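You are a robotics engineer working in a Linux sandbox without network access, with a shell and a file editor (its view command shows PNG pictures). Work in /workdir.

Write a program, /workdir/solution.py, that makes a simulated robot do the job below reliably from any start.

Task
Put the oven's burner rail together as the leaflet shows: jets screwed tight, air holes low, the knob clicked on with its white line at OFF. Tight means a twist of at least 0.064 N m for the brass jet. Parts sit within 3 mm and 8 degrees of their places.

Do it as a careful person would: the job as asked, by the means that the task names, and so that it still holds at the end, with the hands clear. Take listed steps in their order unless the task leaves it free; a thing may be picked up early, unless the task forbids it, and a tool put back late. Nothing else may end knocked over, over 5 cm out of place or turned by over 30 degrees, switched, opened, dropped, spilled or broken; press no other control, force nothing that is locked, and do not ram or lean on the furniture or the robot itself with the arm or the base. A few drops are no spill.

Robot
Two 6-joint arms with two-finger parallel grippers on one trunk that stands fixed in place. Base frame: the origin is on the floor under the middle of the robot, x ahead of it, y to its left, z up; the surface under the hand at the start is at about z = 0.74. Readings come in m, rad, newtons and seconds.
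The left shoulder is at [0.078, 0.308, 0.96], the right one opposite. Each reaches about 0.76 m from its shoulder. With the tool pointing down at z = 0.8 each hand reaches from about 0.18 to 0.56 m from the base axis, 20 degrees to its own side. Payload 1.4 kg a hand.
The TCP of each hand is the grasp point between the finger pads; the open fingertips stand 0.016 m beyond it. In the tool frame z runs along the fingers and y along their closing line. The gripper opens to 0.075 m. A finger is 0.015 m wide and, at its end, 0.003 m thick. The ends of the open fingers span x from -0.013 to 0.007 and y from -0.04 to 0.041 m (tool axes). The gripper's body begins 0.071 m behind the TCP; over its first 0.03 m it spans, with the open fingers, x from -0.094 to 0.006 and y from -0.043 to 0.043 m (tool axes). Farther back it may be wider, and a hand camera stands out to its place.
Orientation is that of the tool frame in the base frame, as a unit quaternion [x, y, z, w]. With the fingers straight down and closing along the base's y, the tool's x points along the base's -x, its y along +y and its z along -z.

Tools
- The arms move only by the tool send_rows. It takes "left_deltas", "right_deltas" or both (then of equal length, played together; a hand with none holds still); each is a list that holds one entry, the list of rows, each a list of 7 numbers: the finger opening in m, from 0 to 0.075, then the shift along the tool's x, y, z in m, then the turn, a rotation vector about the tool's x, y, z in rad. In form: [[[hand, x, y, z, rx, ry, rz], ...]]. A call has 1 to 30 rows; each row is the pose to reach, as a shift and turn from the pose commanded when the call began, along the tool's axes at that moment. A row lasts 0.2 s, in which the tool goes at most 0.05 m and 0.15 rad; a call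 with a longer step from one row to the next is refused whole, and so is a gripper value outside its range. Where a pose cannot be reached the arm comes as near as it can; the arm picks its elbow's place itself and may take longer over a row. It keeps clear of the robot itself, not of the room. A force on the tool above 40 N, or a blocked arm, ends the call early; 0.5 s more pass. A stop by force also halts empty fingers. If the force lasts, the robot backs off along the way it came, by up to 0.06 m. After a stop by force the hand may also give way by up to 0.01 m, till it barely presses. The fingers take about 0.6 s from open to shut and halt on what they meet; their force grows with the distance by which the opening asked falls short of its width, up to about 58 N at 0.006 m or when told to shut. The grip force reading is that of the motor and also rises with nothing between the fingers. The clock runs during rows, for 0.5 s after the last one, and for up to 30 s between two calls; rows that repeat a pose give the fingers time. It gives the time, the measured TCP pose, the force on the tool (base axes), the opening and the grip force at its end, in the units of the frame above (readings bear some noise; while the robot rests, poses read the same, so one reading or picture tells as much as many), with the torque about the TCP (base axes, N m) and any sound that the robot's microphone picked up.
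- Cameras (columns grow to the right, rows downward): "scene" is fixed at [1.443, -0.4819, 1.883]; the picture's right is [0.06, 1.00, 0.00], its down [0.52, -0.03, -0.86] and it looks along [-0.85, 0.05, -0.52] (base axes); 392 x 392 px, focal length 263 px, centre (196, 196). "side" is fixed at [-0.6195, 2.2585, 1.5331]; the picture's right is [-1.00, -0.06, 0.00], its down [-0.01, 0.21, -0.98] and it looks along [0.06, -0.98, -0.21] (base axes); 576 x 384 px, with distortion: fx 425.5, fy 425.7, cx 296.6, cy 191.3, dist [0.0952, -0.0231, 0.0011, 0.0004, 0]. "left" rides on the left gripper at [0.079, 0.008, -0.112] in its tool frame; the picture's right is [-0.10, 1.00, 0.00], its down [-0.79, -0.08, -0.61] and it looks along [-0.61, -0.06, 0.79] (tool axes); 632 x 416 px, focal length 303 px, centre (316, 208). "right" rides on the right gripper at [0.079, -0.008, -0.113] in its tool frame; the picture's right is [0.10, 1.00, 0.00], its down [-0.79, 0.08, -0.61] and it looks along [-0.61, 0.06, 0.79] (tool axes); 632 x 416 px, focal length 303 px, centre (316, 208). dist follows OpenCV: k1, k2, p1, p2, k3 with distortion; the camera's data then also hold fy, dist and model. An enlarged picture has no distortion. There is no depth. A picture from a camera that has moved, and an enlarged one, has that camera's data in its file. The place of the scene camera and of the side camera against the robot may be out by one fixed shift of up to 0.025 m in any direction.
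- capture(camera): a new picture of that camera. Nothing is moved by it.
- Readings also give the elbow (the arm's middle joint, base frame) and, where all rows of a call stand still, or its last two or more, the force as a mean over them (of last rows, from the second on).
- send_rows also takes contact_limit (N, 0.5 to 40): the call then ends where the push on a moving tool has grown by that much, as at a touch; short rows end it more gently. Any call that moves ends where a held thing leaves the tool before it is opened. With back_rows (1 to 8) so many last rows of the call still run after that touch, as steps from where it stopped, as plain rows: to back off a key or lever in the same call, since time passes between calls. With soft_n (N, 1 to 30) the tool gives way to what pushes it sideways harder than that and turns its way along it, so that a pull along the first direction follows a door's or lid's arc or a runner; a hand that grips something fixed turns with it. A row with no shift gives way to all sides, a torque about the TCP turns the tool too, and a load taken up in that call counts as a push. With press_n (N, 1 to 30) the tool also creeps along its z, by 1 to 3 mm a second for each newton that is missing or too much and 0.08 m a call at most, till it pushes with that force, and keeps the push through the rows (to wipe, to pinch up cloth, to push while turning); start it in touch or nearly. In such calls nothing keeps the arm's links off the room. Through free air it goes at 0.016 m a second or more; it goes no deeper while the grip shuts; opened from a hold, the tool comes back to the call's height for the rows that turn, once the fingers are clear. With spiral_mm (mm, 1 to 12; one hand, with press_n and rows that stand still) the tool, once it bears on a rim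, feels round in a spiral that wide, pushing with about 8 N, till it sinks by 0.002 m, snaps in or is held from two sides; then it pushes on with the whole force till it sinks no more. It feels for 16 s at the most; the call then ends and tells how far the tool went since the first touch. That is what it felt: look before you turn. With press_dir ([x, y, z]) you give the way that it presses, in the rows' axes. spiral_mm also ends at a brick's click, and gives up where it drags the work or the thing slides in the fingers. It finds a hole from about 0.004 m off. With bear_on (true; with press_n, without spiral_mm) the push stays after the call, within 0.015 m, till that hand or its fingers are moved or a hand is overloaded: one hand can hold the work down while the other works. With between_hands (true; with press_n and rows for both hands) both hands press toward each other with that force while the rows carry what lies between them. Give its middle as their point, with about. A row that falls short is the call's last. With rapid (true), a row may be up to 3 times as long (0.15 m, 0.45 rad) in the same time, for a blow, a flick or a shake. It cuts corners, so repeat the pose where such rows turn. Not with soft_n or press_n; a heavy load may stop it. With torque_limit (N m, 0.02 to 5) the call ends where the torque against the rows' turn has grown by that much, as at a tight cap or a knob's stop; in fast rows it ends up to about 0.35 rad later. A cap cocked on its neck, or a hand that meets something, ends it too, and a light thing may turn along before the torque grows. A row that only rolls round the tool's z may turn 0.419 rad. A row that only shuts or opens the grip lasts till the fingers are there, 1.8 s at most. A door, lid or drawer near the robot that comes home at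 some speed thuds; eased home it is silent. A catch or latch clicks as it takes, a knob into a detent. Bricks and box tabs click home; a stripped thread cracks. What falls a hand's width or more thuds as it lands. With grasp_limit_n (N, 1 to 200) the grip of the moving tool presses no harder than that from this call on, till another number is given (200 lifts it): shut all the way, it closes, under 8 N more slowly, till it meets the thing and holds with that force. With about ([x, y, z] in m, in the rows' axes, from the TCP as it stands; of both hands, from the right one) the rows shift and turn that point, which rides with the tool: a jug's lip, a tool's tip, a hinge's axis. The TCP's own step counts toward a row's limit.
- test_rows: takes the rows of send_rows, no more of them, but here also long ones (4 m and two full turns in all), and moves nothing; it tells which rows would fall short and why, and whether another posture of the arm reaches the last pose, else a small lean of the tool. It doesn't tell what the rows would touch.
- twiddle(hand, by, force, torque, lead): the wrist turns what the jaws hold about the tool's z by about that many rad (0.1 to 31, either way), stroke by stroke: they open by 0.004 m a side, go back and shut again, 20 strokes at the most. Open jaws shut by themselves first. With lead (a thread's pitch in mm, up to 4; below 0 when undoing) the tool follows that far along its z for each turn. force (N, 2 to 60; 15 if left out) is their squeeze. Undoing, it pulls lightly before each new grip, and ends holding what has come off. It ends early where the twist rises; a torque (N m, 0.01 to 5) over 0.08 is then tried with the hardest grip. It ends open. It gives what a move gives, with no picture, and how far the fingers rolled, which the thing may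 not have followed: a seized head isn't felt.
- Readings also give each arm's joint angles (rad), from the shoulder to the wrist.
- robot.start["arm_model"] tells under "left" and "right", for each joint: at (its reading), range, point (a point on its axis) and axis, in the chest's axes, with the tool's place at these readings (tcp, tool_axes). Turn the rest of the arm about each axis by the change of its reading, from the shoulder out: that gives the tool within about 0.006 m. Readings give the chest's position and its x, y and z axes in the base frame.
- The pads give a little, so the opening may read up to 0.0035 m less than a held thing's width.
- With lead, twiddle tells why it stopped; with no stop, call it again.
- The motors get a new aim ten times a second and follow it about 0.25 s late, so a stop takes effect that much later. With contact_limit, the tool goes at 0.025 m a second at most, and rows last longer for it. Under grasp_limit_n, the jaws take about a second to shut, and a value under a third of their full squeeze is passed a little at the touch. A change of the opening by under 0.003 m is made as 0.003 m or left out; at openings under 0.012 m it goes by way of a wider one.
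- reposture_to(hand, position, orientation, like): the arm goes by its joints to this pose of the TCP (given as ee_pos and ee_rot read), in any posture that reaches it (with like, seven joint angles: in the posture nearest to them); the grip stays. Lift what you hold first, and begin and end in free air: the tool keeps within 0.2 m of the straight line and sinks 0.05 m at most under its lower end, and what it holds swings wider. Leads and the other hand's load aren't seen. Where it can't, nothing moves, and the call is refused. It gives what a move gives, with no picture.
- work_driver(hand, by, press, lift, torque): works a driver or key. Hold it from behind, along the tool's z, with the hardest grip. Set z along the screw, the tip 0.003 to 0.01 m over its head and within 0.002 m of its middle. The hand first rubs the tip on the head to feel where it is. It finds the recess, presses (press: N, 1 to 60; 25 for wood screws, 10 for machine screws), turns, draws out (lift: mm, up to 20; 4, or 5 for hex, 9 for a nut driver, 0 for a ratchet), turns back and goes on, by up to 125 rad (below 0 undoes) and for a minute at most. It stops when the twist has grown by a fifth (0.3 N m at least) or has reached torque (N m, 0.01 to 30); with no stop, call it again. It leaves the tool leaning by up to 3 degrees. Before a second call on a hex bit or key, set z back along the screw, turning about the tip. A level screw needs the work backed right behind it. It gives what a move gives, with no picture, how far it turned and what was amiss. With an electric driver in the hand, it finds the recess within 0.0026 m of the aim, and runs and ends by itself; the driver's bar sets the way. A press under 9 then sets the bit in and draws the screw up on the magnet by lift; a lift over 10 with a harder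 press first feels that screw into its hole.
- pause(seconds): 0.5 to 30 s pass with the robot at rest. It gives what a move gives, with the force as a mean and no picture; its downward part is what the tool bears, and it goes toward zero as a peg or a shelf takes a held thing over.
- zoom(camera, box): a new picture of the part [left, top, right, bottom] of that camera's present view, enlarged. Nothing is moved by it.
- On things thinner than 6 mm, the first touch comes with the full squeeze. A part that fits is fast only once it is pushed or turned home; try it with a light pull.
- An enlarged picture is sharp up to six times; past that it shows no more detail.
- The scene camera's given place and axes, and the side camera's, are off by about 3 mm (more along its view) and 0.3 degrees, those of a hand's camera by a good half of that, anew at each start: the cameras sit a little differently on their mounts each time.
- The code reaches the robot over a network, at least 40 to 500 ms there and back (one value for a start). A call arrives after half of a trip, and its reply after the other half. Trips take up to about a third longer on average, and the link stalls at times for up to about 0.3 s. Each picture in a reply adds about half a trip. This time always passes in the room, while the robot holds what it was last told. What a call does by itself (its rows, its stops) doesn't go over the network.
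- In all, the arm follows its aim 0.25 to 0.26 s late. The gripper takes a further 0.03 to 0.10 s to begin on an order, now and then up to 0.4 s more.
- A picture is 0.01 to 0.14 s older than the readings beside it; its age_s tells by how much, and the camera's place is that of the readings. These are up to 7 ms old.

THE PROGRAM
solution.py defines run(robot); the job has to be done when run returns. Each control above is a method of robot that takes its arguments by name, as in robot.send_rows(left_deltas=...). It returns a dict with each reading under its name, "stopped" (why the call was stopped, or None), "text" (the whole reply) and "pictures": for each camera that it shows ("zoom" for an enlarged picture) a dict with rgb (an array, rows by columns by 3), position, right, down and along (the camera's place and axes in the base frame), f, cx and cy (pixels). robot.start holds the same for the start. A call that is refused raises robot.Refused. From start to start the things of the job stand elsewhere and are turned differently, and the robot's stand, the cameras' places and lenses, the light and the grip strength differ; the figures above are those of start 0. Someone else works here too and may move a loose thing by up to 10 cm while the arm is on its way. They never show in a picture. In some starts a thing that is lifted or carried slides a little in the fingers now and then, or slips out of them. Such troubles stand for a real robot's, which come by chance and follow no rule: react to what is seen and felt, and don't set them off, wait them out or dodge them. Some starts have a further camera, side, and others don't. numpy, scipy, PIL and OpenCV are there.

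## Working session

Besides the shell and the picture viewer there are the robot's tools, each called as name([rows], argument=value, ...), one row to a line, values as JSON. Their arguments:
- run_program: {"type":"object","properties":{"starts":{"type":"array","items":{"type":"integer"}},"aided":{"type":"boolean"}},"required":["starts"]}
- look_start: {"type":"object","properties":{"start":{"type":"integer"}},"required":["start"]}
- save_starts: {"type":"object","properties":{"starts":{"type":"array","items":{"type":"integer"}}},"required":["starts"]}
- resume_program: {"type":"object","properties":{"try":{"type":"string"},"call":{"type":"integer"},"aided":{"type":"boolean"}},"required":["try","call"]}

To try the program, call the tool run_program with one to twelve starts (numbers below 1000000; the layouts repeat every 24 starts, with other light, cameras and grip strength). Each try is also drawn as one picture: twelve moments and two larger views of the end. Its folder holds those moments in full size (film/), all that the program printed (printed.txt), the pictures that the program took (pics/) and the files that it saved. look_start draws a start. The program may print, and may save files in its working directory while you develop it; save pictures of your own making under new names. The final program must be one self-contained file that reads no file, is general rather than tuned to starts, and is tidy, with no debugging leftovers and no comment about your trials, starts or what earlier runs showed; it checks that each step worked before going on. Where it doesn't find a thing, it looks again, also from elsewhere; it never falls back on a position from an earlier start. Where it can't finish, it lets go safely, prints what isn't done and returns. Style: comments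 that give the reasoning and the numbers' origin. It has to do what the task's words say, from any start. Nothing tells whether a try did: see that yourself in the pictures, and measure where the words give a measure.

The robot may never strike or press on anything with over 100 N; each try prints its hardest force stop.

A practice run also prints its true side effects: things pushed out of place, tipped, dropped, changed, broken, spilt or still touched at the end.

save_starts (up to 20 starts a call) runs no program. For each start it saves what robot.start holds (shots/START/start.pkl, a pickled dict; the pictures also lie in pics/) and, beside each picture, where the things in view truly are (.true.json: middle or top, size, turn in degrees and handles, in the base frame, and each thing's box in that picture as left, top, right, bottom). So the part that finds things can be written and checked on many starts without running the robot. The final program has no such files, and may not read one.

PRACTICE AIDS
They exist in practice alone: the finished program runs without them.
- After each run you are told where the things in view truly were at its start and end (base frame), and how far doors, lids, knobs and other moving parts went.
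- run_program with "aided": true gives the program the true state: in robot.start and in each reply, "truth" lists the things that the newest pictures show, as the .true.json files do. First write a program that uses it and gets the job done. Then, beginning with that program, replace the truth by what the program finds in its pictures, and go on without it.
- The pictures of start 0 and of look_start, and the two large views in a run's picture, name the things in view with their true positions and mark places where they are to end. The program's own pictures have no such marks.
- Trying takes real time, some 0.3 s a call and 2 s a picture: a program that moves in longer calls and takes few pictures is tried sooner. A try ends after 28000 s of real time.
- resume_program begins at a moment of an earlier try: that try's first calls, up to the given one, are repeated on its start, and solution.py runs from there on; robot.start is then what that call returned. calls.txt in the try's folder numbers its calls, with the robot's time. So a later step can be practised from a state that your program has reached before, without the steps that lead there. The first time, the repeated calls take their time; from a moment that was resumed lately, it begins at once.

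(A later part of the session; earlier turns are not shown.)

```bash
cd /workdir; ls; ls dev runs; wc src/*; cat src/a_geom.py src/b_shapes.py
```

```text
dev
pics
runs
shots
solution.py
src
start0
dev:
a1.py
a2.py
a3.py
a4.py
ba0.py
ba1.py
base.py
c1.py
c2.py
dbg.py
e1.py
e10.py
e11.py
e12.py
e13.py
e14.py
e15.py
e2.py
e3.py
e4.py
e5.py
e6.py
e7.py
e8.py
e9.py
ed.py
j1.py
j2.py
j3.py
k1.py
k2.py
k3.py
kin.py
layouts.py
lib.py
mk.sh
mont.py
off.py
rec.py
rep.py
replay.py
t1.py
t2.py
t3.py
t4.py
t5.py
t6.py
t7.py
v.sh
v1.py
v2.py
v3.py

runs:
002_start1
004_start0
005_start0
006_start1
007_start11
008_start12
009_start17
009_start21
009_start5
010_start17
010_start21
010_start5
011_start11
012_start11
013_start11
014_start11
015_start11
016_start11
017_start14
018_start14
019_start14
019_start25
019_start29
019_start35
019_start43
020_start50
020_start54
020_start55
020_start56
020_start57
020_start58
020_start59
020_start62
020_start63
020_start64
020_start65
020_start69
021_start55
021_start62
022_start55
023_start55
023_start62
024_start55
025_start55
026_start55
027_start55
027_start62
028_start50
028_start55
028_start57
028_start59
028_start62
028_start65
029_start50
029_start55
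029_start57
029_start59
029_start62
029_start65
  198  1065  7502 src/a_geom.py
   74   777  4634 src/b_shapes.py
  260  1991 14364 src/c_view.py
  281  1840 14608 src/d_arm.py
   82   497  4148 src/e_world.py
  245  1705 13130 src/f_planner.py
  172  1158  9563 src/g_scout.py
  308  1701 15364 src/h_job.py
 1620 10734 83313 total
import contextlib
import functools
import itertools

import cv2
import numpy as np
from scipy import ndimage
from scipy.spatial import Delaunay
from scipy.spatial.transform import Rotation

MM = 0.001
DEG = np.pi / 180
EX, EY, UP = np.eye(3)


# ---------------------------------------------------------------------------- geometry

def turn(vector):
    return Rotation.from_rotvec(vector).as_matrix()


def turn_vector(R):
    return Rotation.from_matrix(R).as_rotvec()


def unit(v):
    return v / (np.linalg.norm(v, axis=-1, keepdims=True) + 1e-12)


def wrap(angle):
    return (angle + np.pi) % (2 * np.pi) - np.pi


def heading(v):
    return np.arctan2(v[1], v[0])


def level(angle):
    return np.array([np.cos(angle), np.sin(angle), 0.0])


def elevation(pose):
    """Angle of a thing's z axis above the level: 90 degrees when it stands upright."""
    return np.arcsin(np.clip(pose.R[2, 2], -1, 1))


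class Pose:
    """A rigid placement. pose @ pose chains two, pose @ points maps points."""

    def __init__(self, p=(0, 0, 0), R=np.eye(3)):
        self.p, self.R = np.array(p, float), R

    def __matmul__(self, other):
        if isinstance(other, Pose):
            return Pose(self @ other.p, self.R @ other.R)
        return np.asarray(other, float) @ self.R.T + self.p

    def inv(self):
        return Pose(-self.p @ self.R, self.R.T)

    def shifted(self, d):
        return Pose(self.p + d, self.R)

    def nudged(self, e):
        """Shifted by e[:3] and turned about its own origin by e[3:], in the outer axes."""
        return Pose(self.p + e[:3], turn(e[3:]) @ self.R)

    def swung(self, vector, about):
        Q = turn(vector)
        return Pose(about + Q @ (self.p - about), Q @ self.R)

    def minus(self, other):
        """The nudge that takes other to self."""
        return np.r_[self.p - other.p, turn_vector(self.R @ other.R.T)]


def stations(length, step):
    n = max(2, int(length / step))
    return (np.arange(n)[:, None] + 0.5) / n


def line(a, b, step):
    a, b = np.asarray(a, float), np.asarray(b, float)
    points = a + stations(np.linalg.norm(b - a), step) * (b - a)
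    return points, np.broadcast_to(unit(b - a), points.shape)


class Block:
    """A box with rounded edges, sizes in mm."""

    def __init__(self, xs, ys, zs, rounding=0.0, drawn="all"):
        lo, hi = np.array([xs, ys, zs], float).T * MM
        self.mid, self.half, self.r, self.drawn = (lo + hi) / 2, (hi - lo) / 2, rounding * MM, drawn

    def gap(self, X):
        d = np.abs(X - self.mid) - self.half + self.r
        return np.linalg.norm(np.maximum(d, 0), axis=-1) + np.minimum(d.max(-1), 0) - self.r

    def skin(self):
        return self.mid + self.half * np.array(list(itertools.product((-1, 1), repeat=3)))

    def edges(self, eye, step):
        """Only edges against the background: a rounded crease has no sharp line."""
        core = self.half - self.r
        for a, b, c in {"all": ((0, 1, 2), (1, 0, 2), (2, 0, 1)), "top": ((0, 1, 2), (1, 0, 2)), "none": ()}[self.drawn]:
            for sb, sc in ((1, 1), (-1, 1), (1, -1), (-1, -1))[:4 if self.drawn == "all" else 2]:
                p, run = self.mid.copy(), np.eye(3)[a] * core[a]
                p[[b, c]] += sb * core[b], sc * core[c]
                vb, vc = sb * (eye - p)[b], sc * (eye - p)[c]
                if (vb > 0) != (vc > 0) and core[a] > MM:
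                    p[[b, c]] += self.r * unit(np.array([sb * abs(vc), sc * abs(vb)]))
                    yield line(p - run, p + run, step)


class Cone:
    """An upright cylinder or cone from (radius, height) to (radius, height), in mm."""

    def __init__(self, foot, top, at=(0, 0)):
        (self.r0, self.z0), (self.r1, self.z1) = np.array([foot, top], float) * MM
        self.at = np.r_[at, 0] * MM
        self.slope = (self.r1 - self.r0) / (self.z1 - self.z0)

    def gap(self, X):
        X = X - self.at
        r, z, height = np.hypot(X[..., 0], X[..., 1]) - self.r0, X[..., 2] - self.z0, self.z1 - self.z0
        side = (r - self.slope * np.clip(z, 0, height)) / np.hypot(1, self.slope)
        nearest = np.clip((z + self.slope * r) / (1 + self.slope ** 2), 0, height)   # on the mantle
        return np.where(side > 0, np.hypot(r - self.slope * nearest, z - nearest), np.maximum(side, np.maximum(-z, z - height)))

    def skin(self):
        shares = np.linspace(0, 1, 2 + int((self.z1 - self.z0) / (15 * MM)))
        return np.array([self.at + level(a) * (self.r0 + s * (self.r1 - self.r0)) + UP * (self.z0 + s * (self.z1 - self.z0))
                         for s in shares for a in np.arange(0, 360, 22.5) * DEG])

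    def edges(self, eye, step):
        e = eye - self.at
        cos = (self.r0 + self.slope * (e[2] - self.z0)) / (np.hypot(e[0], e[1]) + 1e-9)
        for sign in (1, -1) if abs(cos) < 0.95 else ():
            out = level(heading(e) + sign * np.arccos(cos))
            yield line(self.at + out * self.r0 + UP * self.z0, self.at + out * self.r1 + UP * self.z1, step)


class Ring:
    """A level circle that shows as an edge (radius and height in mm)."""

    def __init__(self, r, z, at=(0, 0)):
        self.r, self.mid = r * MM, np.r_[at, z] * MM

    def edges(self, eye, step):
        a = 2 * np.pi * stations(2 * np.pi * self.r, min(step, self.r / 2))
        yield self.mid + self.r * (np.cos(a) * EX + np.sin(a) * EY), np.cos(a) * EY - np.sin(a) * EX


class Patch:
    """A printed level rectangle, in mm."""

    def __init__(self, xs, ys, z):
        self.corners = np.array([(xs[i], ys[j], z) for i, j in ((0, 0), (1, 0), (1, 1), (0, 1))]) * MM

    def edges(self, eye, step):
        for k in range(4):
            yield line(self.corners[k - 1], self.corners[k], step)


class Shape:
    """A thing as a set of such pieces, within a given radius of its z axis and a height."""

    def __init__(self, name, radius, height, pieces):
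        self.name, self.radius, self.height, self.pieces = name, radius * MM, height * MM, pieces
        self.solids = [piece for piece in pieces if hasattr(piece, "gap")]
        self.skin = np.concatenate([solid.skin() for solid in self.solids])
        self.mid = UP * self.height / 2
        self.size = np.hypot(self.radius, self.height / 2)

    def gap(self, X):
        """Distance of points from the surface, negative inside."""
        return np.min([solid.gap(X) for solid in self.solids], axis=0)

    def edges(self, eye, step):
        found = [edge for piece in self.pieces for edge in piece.edges(eye, step)]
        return tuple(np.concatenate(column) for column in zip(*found))


class Loose(Shape):
    """A loose part. holds: (height on its axis, width, direction of the closing line or None
    for any), in mm. rests: (elevation of its axis, turn about it) in which it can lie, the usual
    first. lean: how far it may lean when let go and still come to stand. Angles in degrees."""

    def __init__(self, name, radius, height, pieces, colour, holds, rests, lean):
        super().__init__(name, radius, height, pieces)
        self.weight = 0.0
        self.colour, self.rests, self.lean = colour, np.array(rests) * DEG, lean * DEG
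        self.holds = [(z * MM, width * MM, across) for z, width, across in holds]
        self.round = all(across is None for _, _, across in holds)

    def resting(self, spot, R):
        """The pose of this orientation with the middle over a spot and the lowest point on it."""
        return Pose(np.r_[spot[:2] - (R @ self.mid)[:2], spot[2] - (self.skin @ R[2]).min()], R)


# ---------------------------------------------------------------------------- the things
# Sizes were measured in the hand cameras' pictures.

TABLE = 0.74

# The rail's frame: x along the bar, y from the valve toward the bar (which is OFF), z = 0 on the table.
STUDS = [np.array([x, 30, 38]) * MM for x in (-85, 0, 85)]   # their feet, on the bar
SHAFT = np.array([42.6, -36, 29.5]) * MM                     # its foot, on the valve block

RAIL = Shape("burner rail", 150, 47, [
    Block((-135, 135), (-65, 65), (0, 9.7), 1.5, "top"),                 # base plate
    Block((-120.2, 120.2), (12.7, 47.1), (10.3, 38.5), 4.3),             # yellow bar
    Block((14, 71), (-64.6, -7.6), (10, 28.9), 0, "none"),               # valve block ...
    Patch((13.7, 71.3), (-64.9, -7.3), 29.2),                            # ... and its white top
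    Patch((-110, -10), (-53.1, -17.1), 10.4),                            # label
    Block((-136, -120), (22, 38), (15, 32), 0, "none"),                  # brass inlet
    Block((38, 47), (-8, 13), (15, 26), 0, "none"),                      # brass pipe to the valve
    Cone((2.9, 29), (2.9, 40), (42.6, -36)), Ring(1.9, 41.8, (42.6, -36)),
    *(piece for x in (-85, 0, 85) for piece in
      (Cone((3.9, 38), (3.9, 46), (x, 30)), Ring(2.9, 47, (x, 30)), Ring(3.9, 38.3, (x, 30))))])
JET = Loose("brass jet", 9, 22, [
    Cone((8.9, 0), (8.95, 16)), Cone((8.95, 16), (3.9, 22)), Ring(8.9, 0), Ring(8.95, 16), Ring(3.9, 22)],
    "brass", [(11, 18, None)], [(0, 0), (90, 0), (-90, 0)], 22)
LONG_TUBE, SHORT_TUBE = TUBES = [Loose(name + " mixer tube", 12.4, h, [
    Cone((12.35, 0), (12.35, h)), Ring(12.35, 0), Ring(9.4, 0), Ring(12.35, h), Ring(9.4, h)],
    "grey", [(z, 24.7, None) for z in heights], [(90, 0), (0, 0)], 8)
    for name, h, heights in (("long", 75, (55, 38, 20)), ("short", 50, (36, 18)))]
AIR_HOLE = 22 * MM   # above a tube's lower end
LARGE_HEAD, SMALL_HEAD = (Loose(name + " burner head", r, 26, [
    Cone((18, 0), (18, 12)), Cone((r, 12), (r, 22)), Cone((r, 22), (r / 2, 26)), Ring(18, 0), Ring(r, 12), Ring(r, 22)],
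    colour, [(16, 2 * r, None)], [(90, 0), (-90, 0), (0, 0), (tipped, 0)], 25)
    for name, r, colour, tipped in (("large", 28, "grey", 40), ("small", 21, "brass", 14)))
KNOB = Loose("gas knob", 17, 26, [
    Cone((16.9, 0), (16.9, 8)), Ring(16.9, 0), Ring(16.9, 8), Block((-6, 6), (-16, 16), (8, 26), 2, "top"),
    Patch((-1.35, 1.35), (2, 14.8), 26.1)],
    "red", [(18, 12, EX), (18, 32, EY), (8, 34, None)],
    [(90, 0), (-31, 0), (-31, 180), (-3, 90), (-3, -90), (-90, 0)], 25)
KIT = {JET: 3, LONG_TUBE: 2, SHORT_TUBE: 1, LARGE_HEAD: 2, SMALL_HEAD: 1, KNOB: 1}

# The hand, in the tool frame.
PAD = np.array([1.2, 0, 11]) * MM                    # where a part's axis should cross the pads
TIPS = np.array([[7, 0, 16], [-4.5, 0, 16]]) * MM    # the corners of the fingers' ends
CAMERA = np.array([79, 0, -112]) * MM


def finger_gap(X, opening):
    """Distance of points from the fingers and the gripper's body, roughly."""
    x, y, z = X[..., 0], np.abs(X[..., 1]) - opening / 2, X[..., 2]
    back = 16 * MM - z
    finger = np.max([x - 7 * MM, (-x - 4.5 * MM - 0.92 * back) / 1.36, -x - 94 * MM, -y, y - 3 * MM - 0.3 * back, -back], axis=0)
    body = np.max([x - 9 * MM, -x - 94 * MM, np.abs(X[..., 1]) - 60 * MM, z + 58 * MM], axis=0)
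    return np.minimum(finger, body)


def behind_hand(X, eye, opening):
    """Which points the hand hides from its own camera."""
    length = np.linalg.norm(X - eye, axis=-1, keepdims=True)
    steps = np.linspace(0.07, 0.16, 31)[:, None, None]
    return (finger_gap(eye + np.minimum(steps, length - MM) * (X - eye) / length, opening) < 0.4 * MM).any(0)


@functools.lru_cache
def hand_skin(opening_mm):
    """Points on the hand, and the room that each needs: the tips are placed by sight, while an
    error of 3 degrees moves a point the more the farther back it is."""
    points = [(x, side * (opening_mm / 2 + y), 16 - back) for back in (0, 5, 12, 20, 30, 40, 52, 64, 76)
              for x in np.linspace(7, -4.5 - 0.92 * back, 2 + back // 12) for y in (0, 3 + 0.28 * back) for side in (1, -1)]
    points += [(x, y, z) for x in np.linspace(-94, 7, 8) for y in np.linspace(-45, 45, 7) for z in (-66, -85, -105, -130)
               if z == -66 or x in (-94, 7) or abs(y) == 45]
    around = unit(np.array([v for v in itertools.product((-1, 0, 1), repeat=3) if any(v)]))
    points = np.concatenate([np.array(points) * MM, CAMERA + around * (22, 28, 22) * MM, CAMERA - (0.04, 0, 0) + around * 16 * MM])
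    return points, 1.5 * MM + 0.05 * np.hypot(points[:, 0], points[:, 2] - 16 * MM)
```

```bash
cd /workdir; cat src/c_view.py src/d_arm.py
```

```text
# ---------------------------------------------------------------------------- seeing

RAY = np.geomspace(0.7, 110, 30)[:, None, None] * MM   # where a line of sight is tested


class View:
    """A picture with the true place of its camera, as well as that is known."""

    def __init__(self, picture, eye, hand, opening):
        self.rgb, self.eye, self.hand, self.opening = picture["rgb"], eye, hand, opening
        self.f, self.centre = picture["f"], np.array([picture["cx"], picture["cy"]]) - 0.5
        self.extent = np.array(self.rgb.shape[1::-1])
        # In logarithms a step of colour is as high in shadow as in light; the 20 grey
        # levels keep the grain of black areas from counting.
        self.log = np.log(self.rgb.astype(np.float32) + 20)
        self.blurs = {}

    def blurred(self, sigma):
        if sigma not in self.blurs:
            self.blurs[sigma] = cv2.GaussianBlur(self.log, (0, 0), sigma)
        return self.blurs[sigma]

    def pixels(self, X):
        d = self.eye.inv() @ X
        return self.centre + self.f * d[..., :2] / np.maximum(d[..., 2:], MM)

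    def pixel_size(self, point):
        return max((point - self.eye.p) @ self.eye.R[:, 2], 0.03) / self.f

    def rays(self, u):
        return np.concatenate([(u - self.centre) / self.f, np.ones(u.shape[:-1] + (1,))], -1) @ self.eye.R.T

    def on_plane(self, u, z):
        rays = self.rays(u)
        return self.eye.p + rays * (z - self.eye.p[2]) / np.minimum(rays[..., 2:], -1e-3)

    def sample(self, image, u):
        u = u.astype(np.float32)
        return cv2.remap(image, u[..., 0], u[..., 1], cv2.INTER_LINEAR, borderMode=cv2.BORDER_REPLICATE)

    def open_to(self, X, others=()):
        """Which points are in the picture and hidden neither by the fingers nor by others."""
        u = self.pixels(X)
        seen = ((u > 4) & (u < self.extent - 5)).all(-1) & ~behind_hand(self.hand.inv() @ X, self.hand.inv() @ self.eye.p, self.opening)
        sight = X + RAY * unit(self.eye.p - X)
        for shape, pose in others:
            near = np.linalg.norm(sight - pose @ shape.mid, axis=-1) < shape.size
            hidden = np.zeros(near.shape, bool)
            hidden[near] = shape.gap(pose.inv() @ sight[near]) < -0.1 * MM
            seen &= ~hidden.any(0)
        return seen

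    def outline(self, shape, pose, others=(), spacing=7):
        """Visible edge points in the shape's frame, their pixels and their normals in the picture."""
        step = spacing * self.pixel_size(pose @ shape.mid)
        points, tangents = shape.edges(pose.inv() @ self.eye.p, step)
        X = pose @ points
        u = self.pixels(X)
        run = self.pixels(pose @ (points + tangents * step / spacing)) - u
        keep = self.open_to(X, [(shape, pose), *others]) & (np.linalg.norm(run, axis=1) > 0.2)
        return points[keep], u[keep], unit(run[keep])[:, ::-1] * (1, -1)

    def find_edges(self, u, normals, reach):
        """Offset along each normal to the best edge within reach pixels, and that edge's height."""
        s = np.arange(-reach - 2, reach + 2.1, 0.5)
        image, profile = self.blurred(0.9 if reach < 7 else 1.6), 0
        for aside in (-2, 0, 2):
            at = (u + aside * normals[:, ::-1] * (1, -1))[:, None] + s[:, None] * normals[:, None]
            profile = profile + self.sample(image, at) / 3
        rise, s = np.linalg.norm(profile[:, 4:] - profile[:, :-4], axis=2), s[2:-2]
        a, b, c = rise[:, :-2], rise[:, 1:-1], rise[:, 2:]
        merit = np.sqrt(b) * ((b >= a) & (b > c)) * np.exp(-0.5 * (s[1:-1] / (0.8 * reach)) ** 2)
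        k = np.arange(len(u)), merit.argmax(1)
        offset = s[1:-1][k[1]] + 0.25 * (a - c)[k] / np.minimum((a - 2 * b + c)[k], -1e-9)
        return offset, b[k] * (merit[k] > 0)

    def edge_field(self, scale):
        """Direction of the edges at 1/scale of the size, as a complex number of the doubled
        angle (so that light-dark and dark-light count alike), of length near 1 on a clear edge."""
        small = cv2.resize(self.log, None, fx=1 / scale, fy=1 / scale, interpolation=cv2.INTER_AREA)
        small = cv2.GaussianBlur(small, (0, 0), 0.9)
        g = (cv2.Sobel(small, -1, 1, 0) + 1j * cv2.Sobel(small, -1, 0, 1)) / 8
        return ((g * g).sum(2) / ((np.abs(g) ** 2).sum(2) + 0.05 ** 2)).astype(np.complex64)


def search(view, shape, guesses, spread, radius, grain, others):
    """Slide the outline of each guess over the picture, up to radius (m) from where it is
    expected, in steps of grain (m). Gives the guesses moved to their best match, best first."""
    mid = guesses[0] @ shape.mid
    scale = max(1.0, grain / view.pixel_size(mid))
    n = int(radius / view.pixel_size(mid) / scale) + 1
    field = np.pad(view.edge_field(scale), n + 2)
    ranked, prior = [], np.linalg.inv(spread[:3, :3])
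    for guess in guesses:
        _, u, normals = view.outline(shape, guess, others, spacing=2.5 * scale)
        total = np.zeros((2 * n + 1, 2 * n + 1), np.complex64)
        for (col, row), normal in zip(np.round((u + 0.5) / scale - 0.5).astype(int) + 2, normals):
            total += field[row:row + 2 * n + 1, col:col + 2 * n + 1] * np.complex64(complex(*normal) ** -2)
        row, col = np.unravel_index(total.real.argmax(), total.shape)
        mid = guess @ shape.mid
        ray = view.rays(view.pixels(mid) + scale * np.array([col - n, row - n]))
        there = view.eye.p + ray * (ray @ prior @ (mid - view.eye.p)) / (ray @ prior @ ray)   # the likeliest point on it
        ranked.append((total.real.max() / (len(u) + 8), guess.shifted(there - mid)))
    return [pose for _, pose in sorted(ranked, key=lambda entry: -entry[0])]


class Fit:
    """A measured pose, its covariance, and the share of the outline that lies on edges."""

    def __init__(self, pose, cov=None, match=0.0, count=0):
        self.pose, self.cov, self.match, self.count = pose, cov, match, count


def fit(views, shape, guess, spread, reach, others=()):
    """Draw the outline of a shape onto the edges in the views, starting within reach (m) of
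    them. spread is the covariance of the guess; it holds what the pictures can't tell."""
    pose, prior = guess, np.linalg.inv(spread)
    for shrink in (1, 0.7, 0.5, 0.35, 0.2, 0.1, 0.1):
        rows = []
        for view in views:
            points, u, normals = view.outline(shape, pose, others)
            if len(points):
                size = view.pixel_size(pose @ shape.mid)
                within = int(np.clip(reach * shrink / size, 3, 40))
                offset, height = view.find_edges(u, normals, within)
                slopes = [((view.pixels(pose.nudged(e) @ points) - u) * normals).sum(1) / 1e-5 for e in 1e-5 * np.eye(6)]
                # Neighbouring points share their errors (0.4 px of grain, 0.12 mm of shape),
                # so each is given three times that.
                error = np.full(len(u), np.hypot(0.4, 0.12 * MM / size))
                rows.append(np.column_stack([*slopes, offset, height, error, np.maximum(within / 4, error)]))
        if sum(map(len, rows)) < 12:
            return Fit(guess)
        rows = np.concatenate(rows)
        A, (offset, height, error, slack) = rows[:, :6], rows[:, 6:].T
        clear = height ** 2 / (height ** 2 + 0.06 ** 2)
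        step = np.zeros(6)
        for _ in range(5):
            weight = clear / (1 + ((offset - A @ step) / (1.5 * slack)) ** 2) ** 2 / (3 * error) ** 2
            cov = np.linalg.inv(A.T * weight @ A + prior)
            step = cov @ (A.T * weight @ offset - prior @ pose.minus(guess))
        pose = pose.nudged(step)
    match = np.mean(clear * np.exp(-0.5 * ((offset - A @ step) / (1.5 * error)) ** 2))
    # A thing of another size fits too, at another distance; so a long way from the guess counts against it.
    way = pose.minus(guess)
    return Fit(pose, cov, match - 0.01 * max(way @ prior @ way - 6, 0), len(rows))


def locate(views, shape, guesses, spread, radius, others=()):
    """The best Fit of a shape within radius (m) of some guesses; the first view leads."""
    grain = max(0.5 * MM, shape.size / 70)
    fits = [fit(views[:1], shape, pose, spread, 3.5 * grain, others)
            for pose in search(views[0], shape, guesses, spread, radius, grain, others)[:3]]
    best = max(fits, key=lambda f: f.match)
    return fit(views, shape, best.pose, spread, 1.5 * MM, others) if shape is RAIL else best


def spread_of(shift_mm, turn_deg, axes=np.eye(3)):
    """A covariance from standard deviations along and about some axes."""
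    Q = np.kron(np.eye(2), axes)
    return Q @ np.diag(np.r_[np.ones(3) * shift_mm * MM, np.ones(3) * turn_deg * DEG] ** 2) @ Q.T


def air_hole_vote(view, shape, pose):
    """Positive if a tube shows an air hole near its z = 0 end, negative near the other, else 0.
    Steel looks the same all along its length, so a hole is what differs from 7.5 mm up and down."""
    eye = pose.inv() @ view.eye.p
    rim = np.array([level(heading(eye) + a) for a in np.arange(-66, 67, 3) * DEG]) * shape.radius
    contrast = []
    for z in (AIR_HOLE, shape.height - AIR_HOLE):
        X = pose @ (rim + UP * (z + np.array([-7.5, 7.5, -1.5, 0, 1.5])[:, None, None] * MM))
        below, above, *hole = view.sample(view.blurred(0.9), view.pixels(X)).mean(-1)
        dark = np.minimum(below, above) - np.mean(hole, axis=0) - np.abs(below - above)
        seen = view.open_to(X.reshape(-1, 3)).reshape(5, -1).all(0)
        contrast.append(ndimage.uniform_filter1d(np.maximum(dark, 0) * seen, 5, mode="constant").max())
    return np.sign(contrast[0] - contrast[1]) * (max(contrast) > 0.2 + 2 * min(contrast))


@functools.lru_cache(8)
def colours(view):
    """Masks of a whole picture. Yellowness (log green - log blue) is the same all over the wood,
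    in light and shade: 0.25 above that of the grey gripper. Brass lies 0.4 higher still."""
    log = cv2.GaussianBlur(np.log(view.rgb.astype(np.float32) + 8), (0, 0), 1.0)
    red, yellow, light = log[..., 0] - log[..., 1], log[..., 1] - log[..., 2], log[..., 1]
    u = np.mgrid[2:view.extent[0]:4, 2:view.extent[1]:4].T
    far = view.eye.p + 0.3 * unit(view.rays(u)).reshape(-1, 3)
    hand = behind_hand(view.hand.inv() @ far, view.hand.inv() @ view.eye.p, view.opening).reshape(u.shape[:2])
    hand = cv2.resize(hand.astype(np.uint8), tuple(view.extent)) > 0
    above_grey = yellow - np.median(yellow[hand])
    wood = (above_grey > 0.1) & (above_grey < 0.5) & ~hand
    wood |= not wood.any()
    red, yellow, light = (x - np.median(x[wood]) for x in (red, yellow, light))
    clear = ~ndimage.binary_dilation(hand, iterations=6)
    glare = (view.rgb[..., 0] > 240) & (above_grey > 0.03) & (yellow < 0)   # overexposed wood loses its colour
    return {"wood": ((np.abs(yellow) < 0.11) & (np.abs(red) < 0.15) | glare) & ~hand, "clear": clear,
            "brass": (yellow > 0.22) & (red < 0.45), "red": (red > 0.4) & (yellow < 0.15),
            "grey": (yellow < -0.11) & (red < 0.1) & (light < -0.25)}


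def silhouette(view, solids, pose, rim):
    """Mask of a thing in a picture, widened by rim (m)."""
    mask = np.zeros(view.rgb.shape[:2], np.uint8)
    for solid in solids:
        X = pose @ solid.skin()
        if ((view.eye.inv() @ X)[:, 2] > 0.02).all():
            hull = cv2.convexHull(view.pixels(X).astype(np.int32))
            cv2.fillConvexPoly(mask, hull, 1)
            cv2.polylines(mask, [hull], True, 1, 1 + int(2 * rim / view.pixel_size(X.mean(0))))
    return mask > 0


def blobs(view, colour, things, sizes):
    """The pixels of each patch of a colour that no known thing explains, that lies among wood
    or known things, and that is from sizes[0] to sizes[1] (m) long."""
    masks = colours(view)
    known = erased = np.zeros(view.rgb.shape[:2], bool)
    for shape, pose in things:
        known = known | silhouette(view, shape.solids, pose, 5 * MM)
        # On the rail's dark plate, brass and red still stand out.
        erased = erased | silhouette(view, shape.solids[shape is RAIL and colour != "grey":], pose, 5 * MM)
    mask = ndimage.binary_closing(masks[colour] & masks["clear"] & ~erased, iterations=2)
    labels, count = ndimage.label(ndimage.binary_opening(ndimage.binary_fill_holes(mask)))
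    for label in range(1, count + 1):
        blob = labels == label
        u = np.argwhere(blob)[:, ::-1].astype(float)
        point = view.on_plane(u.mean(0), TABLE + 0.02)
        length = np.ptp(u, axis=0).max() * view.pixel_size(point)
        if sizes[0] < length < sizes[1] and 0.1 < point[0] < 0.85 and -0.55 < point[1] < 0.75:
            around = ndimage.binary_dilation(blob, iterations=8) & ~ndimage.binary_dilation(blob, iterations=3) & masks["clear"]
            if not things or (masks["wood"] | known)[around].mean() > 0.5:
                yield u


def mouths(view, things, least):
    """Pixels at which the dark bore of an upright tube may show. Steel mirrors the wood, so colour
    doesn't find it; but redrawn as seen from above, the bore is a dark circle of known size. least: the
    share of that circle that must be an edge from dark to light."""
    cell, bore = 1.5 * MM, 9.4 * MM
    X = np.array([0.12, -0.5, TABLE + 0.06]) + cell * np.moveaxis(np.mgrid[:450, :800, :1][..., 0], 0, -1)
    u = view.pixels(X)
    clear = colours(view)["clear"].copy()
    for shape, pose in things:
        if shape is not RAIL:
            clear &= ~silhouette(view, shape.solids, pose, 3 * MM)
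    flat = view.sample(view.blurred(0.9), u).mean(-1)
    slope = np.array(np.gradient(flat))
    slope /= np.hypot(np.hypot(*slope), 0.04)
    offsets = np.mgrid[-9:10, -9:10] * cell
    ring = np.exp(-0.5 * ((np.hypot(*offsets) - bore) / (0.6 * cell)) ** 2)
    score = sum(cv2.filter2D(g, -1, ring * d / bore / ring.sum()) for g, d in zip(slope, offsets))
    score *= view.sample(clear.astype(np.float32), u) * ((u > 0) & (u < view.extent)).all(-1)
    peaks = (score > least) & (score == ndimage.maximum_filter(score, 15))
    return u[peaks]


def lying_at(shape, rests, spot):
    """The poses in which a part may rest at a spot: every 10 degrees of heading, where that shows."""
    return [shape.resting(spot, turn(UP * a) @ turn(EY * (np.pi / 2 - rise)) @ turn(UP * spin)) for rise, spin in rests
            for a in ([0] if shape.round and abs(rise) > 1.5 else np.arange(0, 180 if shape in TUBES else 360, 10) * DEG)]


# ---------------------------------------------------------------------------- the arms

JOINTS = [0, 1, 3, 4, 5, 6]      # entry 2 of the seven readings never moves
# Measured on the arm: the joints' springs (N m/rad); how far each joint trails its aim before it
# overcomes its friction, and how far it sags (rad), with the hand 0.3 m and 0.6 m from the shoulder.
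STIFFNESS = np.array([80, 80, 80, 10, 10, 10])
PLAY = np.array([[5, 17, 14, 10, 10, 9], [6, 25, 18, 15, 12, 10]]) * 1e-3
SAG = np.array([[0, 2.5, 3.5, -1, 0, 0], [0, 3.3, 6.5, -1, 0, 0]]) * 1e-3
# A shake's first swing, in units of the play. Signs and sizes are such that the TCP stays nearly still.
SWING = np.array([2.3, 1.85, -2.4, 2.4, 2.3, 2.3])


class Mishap(Exception):
    """A step didn't work out; the job looks again and tries anew."""


def pointing(azimuth, tilt):
    """Hand orientation: fingers tilted from straight down toward the azimuth, with the
    camera on the opposite side and the closing line level."""
    return turn(UP * azimuth) @ turn(-EY * tilt) @ np.diag([-1.0, 1.0, -1.0])


class Kinematics:
    """The arm of arm_model: a yaw joint, three parallel pitch joints, a side swing, a roll."""

    def __init__(self, start, side):
        model, chest = start["arm_model"][side], np.array(start["chest position"])
        self.at, self.limits = np.array(model["at"])[JOINTS], np.array(model["range"])[JOINTS]
        self.points, self.axes = np.array(model["point"])[JOINTS] + chest, unit(np.array(model["axis"])[JOINTS])
        self.tool = Pose(model["tcp"] + chest, Rotation.from_matrix(np.array(model["tool_axes"]).T).as_matrix())
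        self.base, pitch, swing, roll = self.points[0], self.axes[1], self.axes[4], self.axes[5]
        self.out = np.cross(pitch, UP)
        wrist = self.points[5] + roll * ((self.points[4] - self.points[5]) @ roll)
        self.wrist = self.tool.inv() @ wrist
        # The pitch joints work in one plane; there, points are written as up + i * outward.
        flat = [(x - self.base) @ (UP + 1j * self.out) for x in (*self.points[1:4], wrist)]
        self.shoulder, self.links = flat[0], np.diff(flat)
        self.frame = np.array([pitch, swing, np.cross(pitch, swing)]).T
        self.roll_sign = np.sign(self.frame[:, 2] @ roll)
        self.swing_zero = np.arcsin(self.roll_sign * roll @ pitch)
        self.to_frame = self.tool.R.T @ turn(swing * self.swing_zero) @ self.frame

    def forward(self, q):
        """The tool's pose and its Jacobian."""
        chain, axes, points = Pose(), [], []
        for axis, point, R in zip(self.axes, self.points, turn(self.axes * (q - self.at)[:, None])):
            axes.append(chain.R @ axis)
            points.append(chain @ point)
            chain = chain @ Pose(point - R @ point, R)
        pose = chain @ self.tool
        return pose, np.vstack([np.cross(axes, pose.p - points).T, np.transpose(axes)])

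    def inverse(self, pose):
        """Joint angles for a pose, elbow up; None if it is too far."""
        w = pose @ self.wrist - self.base
        yaw = wrap(heading(w) - heading(self.out))
        M = self.frame.T @ turn(-yaw * UP) @ pose.R @ self.to_frame
        pitch, swing, roll = np.arctan2(-M[1, 2], M[2, 2]), np.arcsin(np.clip(M[0, 2], -1, 1)), np.arctan2(-M[0, 1], M[0, 0])
        a, b, c = self.links
        target = w[2] + 1j * np.hypot(w[0], w[1]) - c * np.exp(1j * pitch) - self.shoulder
        cos = (abs(target) ** 2 - abs(a) ** 2 - abs(b) ** 2) / (2 * abs(a) * abs(b))
        if abs(cos) > 1:
            return None
        elbow = np.arccos(cos) - np.angle(b / a)
        shoulder = np.angle(target / (a + b * np.exp(1j * elbow)))
        q = self.at + (yaw * self.axes[0, 2], shoulder, elbow, pitch - shoulder - elbow, swing - self.swing_zero, roll * self.roll_sign)
        q[5] = wrap(q[5])
        return q

    def leeway(self, q):
        """Angle to the nearest joint limit. The controller falls short with the elbow under
        0.4 rad from straight, and folded past 2.5 rad the hand nears the robot's body."""
        if q is None:
            return -1.0
        return min((q - self.limits[:, 0]).min(), (self.limits[:, 1] - q).min(), (q[2] - 0.4) / 2, 2.6 - q[2])


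class Calibration:
    """Kalman filter for how far each hand truly is from its readings, and for where the rail
    lies. The rail lies level on the table, so each sight of it tells about both."""

    # Per arm: joint offsets, their change per rad, the pitch joints' sag, a shift of the tool.
    PRIOR = np.r_[np.array([0.7, 1.5, 1.5, 2, 1.5, 3.5]) * DEG, np.full(6, 0.7 * DEG), np.full(3, 1 * DEG), np.full(3, 2 * MM)]
    REST = spread_of(1.5, 0.5)   # what this model leaves unexplained
    SLOT = {"left": slice(3, 21), "right": slice(21, 39)}

    def __init__(self):
        self.state = np.zeros(39)
        self.cov = np.diag(np.r_[0, 0, 0, self.PRIOR, self.PRIOR] ** 2)
        self.rail, self.sighted = None, set()

    def basis(self, arm, q):
        pose, J = arm.kin.forward(q)
        bend = np.cumsum(q[1:4])
        sag = np.r_[np.sin(bend[0]) - 0.5, np.sin(bend[1]) - 0.9, np.tanh(3 * (2.7 - bend[2]))]
        return np.hstack([J, J * (q - (0.3, 0.5, 1.5, 0.8, 1.6, 0)), J[:, 1:4] * sag, np.vstack([pose.R, np.zeros((3, 3))])])

    def error(self, arm, q):
        return self.basis(arm, q) @ self.state[self.SLOT[arm.side]]

    def release_rail(self, pose):
        """The rail has moved to about this pose."""
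        self.rail = Pose((*pose.p[:2], TABLE), turn(UP * heading(pose.R[:, 0])))
        self.cov[:3], self.cov[:, :3] = 0, 0
        self.cov[:3, :3] = np.diag([0.05, 0.05, 0.3]) ** 2

    def observe(self, arm, seen):
        """Take in a Fit of the rail from the arm's present pose."""
        self.sighted.add(arm.side)
        if self.rail is None:
            self.release_rail(seen.pose)
        lever = np.eye(6)
        lever[:3, 3:] = np.cross(seen.pose.p - arm.pose.p, np.eye(3))
        H = np.zeros((6, len(self.state)))
        H[:, self.SLOT[arm.side]] = lever @ self.basis(arm, arm.q)
        H[(0, 1, 5), (0, 1, 2)] = -1
        noise = seen.cov + lever @ self.REST @ lever.T
        miss = self.rail.minus(seen.pose)
        if miss @ np.linalg.solve(H @ self.cov @ H.T + noise, miss) > 30:
            self.release_rail(seen.pose)
            miss = self.rail.minus(seen.pose)
        gain = self.cov @ H.T @ np.linalg.inv(H @ self.cov @ H.T + noise)
        self.state += gain @ miss
        self.cov -= gain @ H @ self.cov
        self.rail = self.rail.nudged(np.r_[self.state[:2], 0, 0, 0, self.state[2]])
        self.state[:3] = 0


class Arm:
    """One arm, moved in true poses; `read` and `aim` are in the motors' own terms."""

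    def __init__(self, robot, side, calibration):
        self.robot, self.side, self.calibration = robot, side, calibration
        self.kin = Kinematics(robot.start, side)
        self.take(robot.start)
        self.aim, self.grip = self.read, 0.075
        self.load, self.trim = 0.0, np.zeros(6)   # weight in the fingers (N); what SAG has been seen to leave out
        picture = robot.start["pictures"][side]
        self.mount = self.read.inv() @ camera_pose(picture)
        self.lens = {key: picture[key] for key in ("f", "cx", "cy")} | {"rgb": picture["rgb"]}

    def take(self, reply):
        self.reply = reply
        self.read = Pose(reply[self.side + "_ee_pos"], Rotation.from_quat(reply[self.side + "_ee_rot"]).as_matrix())
        self.q = np.array(reply[self.side + "_joint angles"])[JOINTS]
        self.opening = reply[self.side + "_opening"]
        self.force = np.array(reply[self.side + "_contact_force"])
        self.torque = np.array(reply[self.side + "_torque"])

    @property
    def pose(self):
        return self.read.nudged(self.calibration.error(self, self.q))

    def joints_for(self, pose):
        """Readings at which the hand truly has this pose; None if out of reach."""
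        q = self.kin.inverse(pose)
        for _ in range(2):
            if q is not None:
                q = self.kin.inverse(pose.nudged(-self.calibration.error(self, q)))
        return q

    def pose_at(self, q):
        return self.kin.forward(q)[0].nudged(self.calibration.error(self, q))

    def send(self, aims, **options):
        """Play rows that go through these aims. Gives whether the torque limit ended them."""
        for first in range(0, len(aims), 30):
            chunk = aims[first:first + 30]
            steps = [self.aim.inv() @ aim for aim in chunk]
            rows = [[self.grip, *step.p.tolist(), *turn_vector(step.R).tolist()] for step in steps]
            try:
                reply = self.robot.send_rows(**{self.side + "_deltas": [rows]}, **options)
            except self.robot.Refused as refusal:
                raise Mishap(f"rows were refused: {refusal}") from None
            self.take(reply)
            self.aim = chunk[-1]
            stop = reply["stopped"] or "out of reach" in reply["text"] and "the arm fell short"
            if stop:
                self.aim_anew()
                if "torque grew" in stop:
                    return True
                raise Mishap(stop)
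        return False

    def aim_anew(self):
        """Rows count from the robot's aim, and after a stop that lies some degrees from the
        reading. A move to where the hand already is makes it known again."""
        self.aim = self.read
        with contextlib.suppress(self.robot.Refused):
            self.take(self.robot.reposture_to(hand=self.side, position=self.read.p.tolist(), like=self.reply[self.side + "_joint angles"],
                                              orientation=Rotation.from_matrix(self.read.R).as_quat().tolist()))

    def aims_for(self, qs, step=0.04):
        """Aims for a row of joint vectors, with more put in where a row would be too long."""
        # The model is tied to the readings here, so that its small errors drop out.
        here = self.kin.inverse(self.aim)
        aims, last, last_q = [], self.aim, self.q if here is None else here
        for q in qs:
            far = self.kin.forward(q)[0].minus(last)
            n = int(max(np.linalg.norm(far[:3]) / step, np.linalg.norm(far[3:]) / 0.125)) + 1
            aims += [self.kin.forward(last_q + (q - last_q) * k / n)[0] for k in range(1, n + 1)]
            last, last_q = aims[-1], q
        return aims

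    def braced(self, q, push=0.0):
        """The joints' aims that hold them at q while the pads push down with a force (N), and
        their play there. An aim that merely lay lower would swing the soft wrist aside."""
        pose, J = self.kin.forward(q)
        far = np.clip(np.linalg.norm((pose.p - self.kin.base)[:2]) / 0.3 - 1, 0, 1)
        force = UP * (self.load - push)
        lead = J.T @ np.r_[force, np.cross(pose.R @ PAD, force)] / STIFFNESS
        return q + lead - self.trim - (1 - far, far) @ SAG, (1 - far, far) @ PLAY

    def follow(self, qs, **options):
        """Go through joint vectors, each joint's aim leading by what its friction holds it back."""
        moves = np.diff([self.kin.inverse(self.read), *qs], axis=0)
        aims = self.aims_for([q + 0.85 * play * np.clip(move / 0.004, -1, 1) for (q, play), move in zip(map(self.braced, qs), moves)])
        return self.send(aims + aims[-1:], **options)

    def straight(self, goal, step=0.02, start=None):
        """Joint vectors along the straight way to a true pose."""
        start = start or self.pose
        way = goal.minus(start)
        n = int(max(np.linalg.norm(way[:3]) / step, np.linalg.norm(way[3:]) / 0.12)) + 1
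        qs = [self.joints_for(start.nudged(way * k / n)) for k in range(1, n + 1)]
        if any(q is None for q in qs):
            raise Mishap("the way is out of reach")
        return qs

    def settle(self, goal, across=np.inf, height=np.inf):
        """Come to rest at a true pose in free air; try again while more than across or height (m) off.
        Friction would leave the hand up to 10 mm short. Aims that swing to and fro by a little more
        than the play, and less each time, centre the joints to about a millimetre."""
        for _ in range(4):
            *way, q = self.straight(goal, 0.012)
            aim, play = self.braced(q)
            swings = [aim + play * (SWING + (1.15 * np.sign(SWING) - SWING) * k / 7) * (-1) ** k for k in range(8) for _ in range(2)]
            self.send(self.aims_for([self.braced(x)[0] for x in way] + [aim, *swings, aim]))
            off = self.pose.p - goal.p
            DEBUG('settle', self, goal, q)
            self.trim += 0.25 * np.clip(self.kin.inverse(self.read) - q, -0.02, 0.02)
            if np.hypot(*off[:2]) < across and abs(off[2]) < height:
                break

    def press(self, stages):
        """Push down through stages of (true pose, force in N). The shake lets the joints give way to
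        whatever guides the part. The push is taken off at the end, so nothing springs when the fingers open."""
        qs = []
        for pose, push in stages:
            aim, play = self.braced(self.straight(pose)[-1], push)
            qs += [aim + 0.85 * play * SWING * sign for sign in (1, 1, -1, -1)]
        rest = self.braced(self.straight(pose)[-1])[0]
        self.send(self.aims_for([*qs, aim, aim, rest, rest]))

    def set_grip(self, opening, force=None):
        self.grip = float(opening)
        return self.send([self.aim], **({"grasp_limit_n": force} if force else {}))

    def view_from(self, pose):
        """What a picture from this true pose would cover; it has no pixels of its own."""
        return View(self.lens, pose @ self.mount, pose, self.opening)

    def look(self, point=None, radius=None):
        """A picture: whole, or enlarged to show radius (m) about a point."""
        if point is None:
            picture = self.robot.capture(camera=self.side)["pictures"][self.side]
        else:
            whole = self.view_from(self.pose)
            # Past six times an enlargement shows no more detail.
            half = whole.extent / 2 * np.clip(radius / whole.pixel_size(point) / (whole.extent[1] / 2), 1 / 6, 1)
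            mid = np.clip(whole.pixels(point), half, whole.extent - half)
            box = np.round(np.r_[mid - half, mid + half]).astype(int).tolist()
            picture = self.robot.zoom(camera=self.side, box=box)["pictures"]["zoom"]
        return View(picture, self.pose @ self.mount, self.pose, self.opening)


def camera_pose(picture):
    axes = np.array([picture["right"], picture["down"], picture["along"]]).T
    return Pose(picture["position"], Rotation.from_matrix(axes).as_matrix())
```

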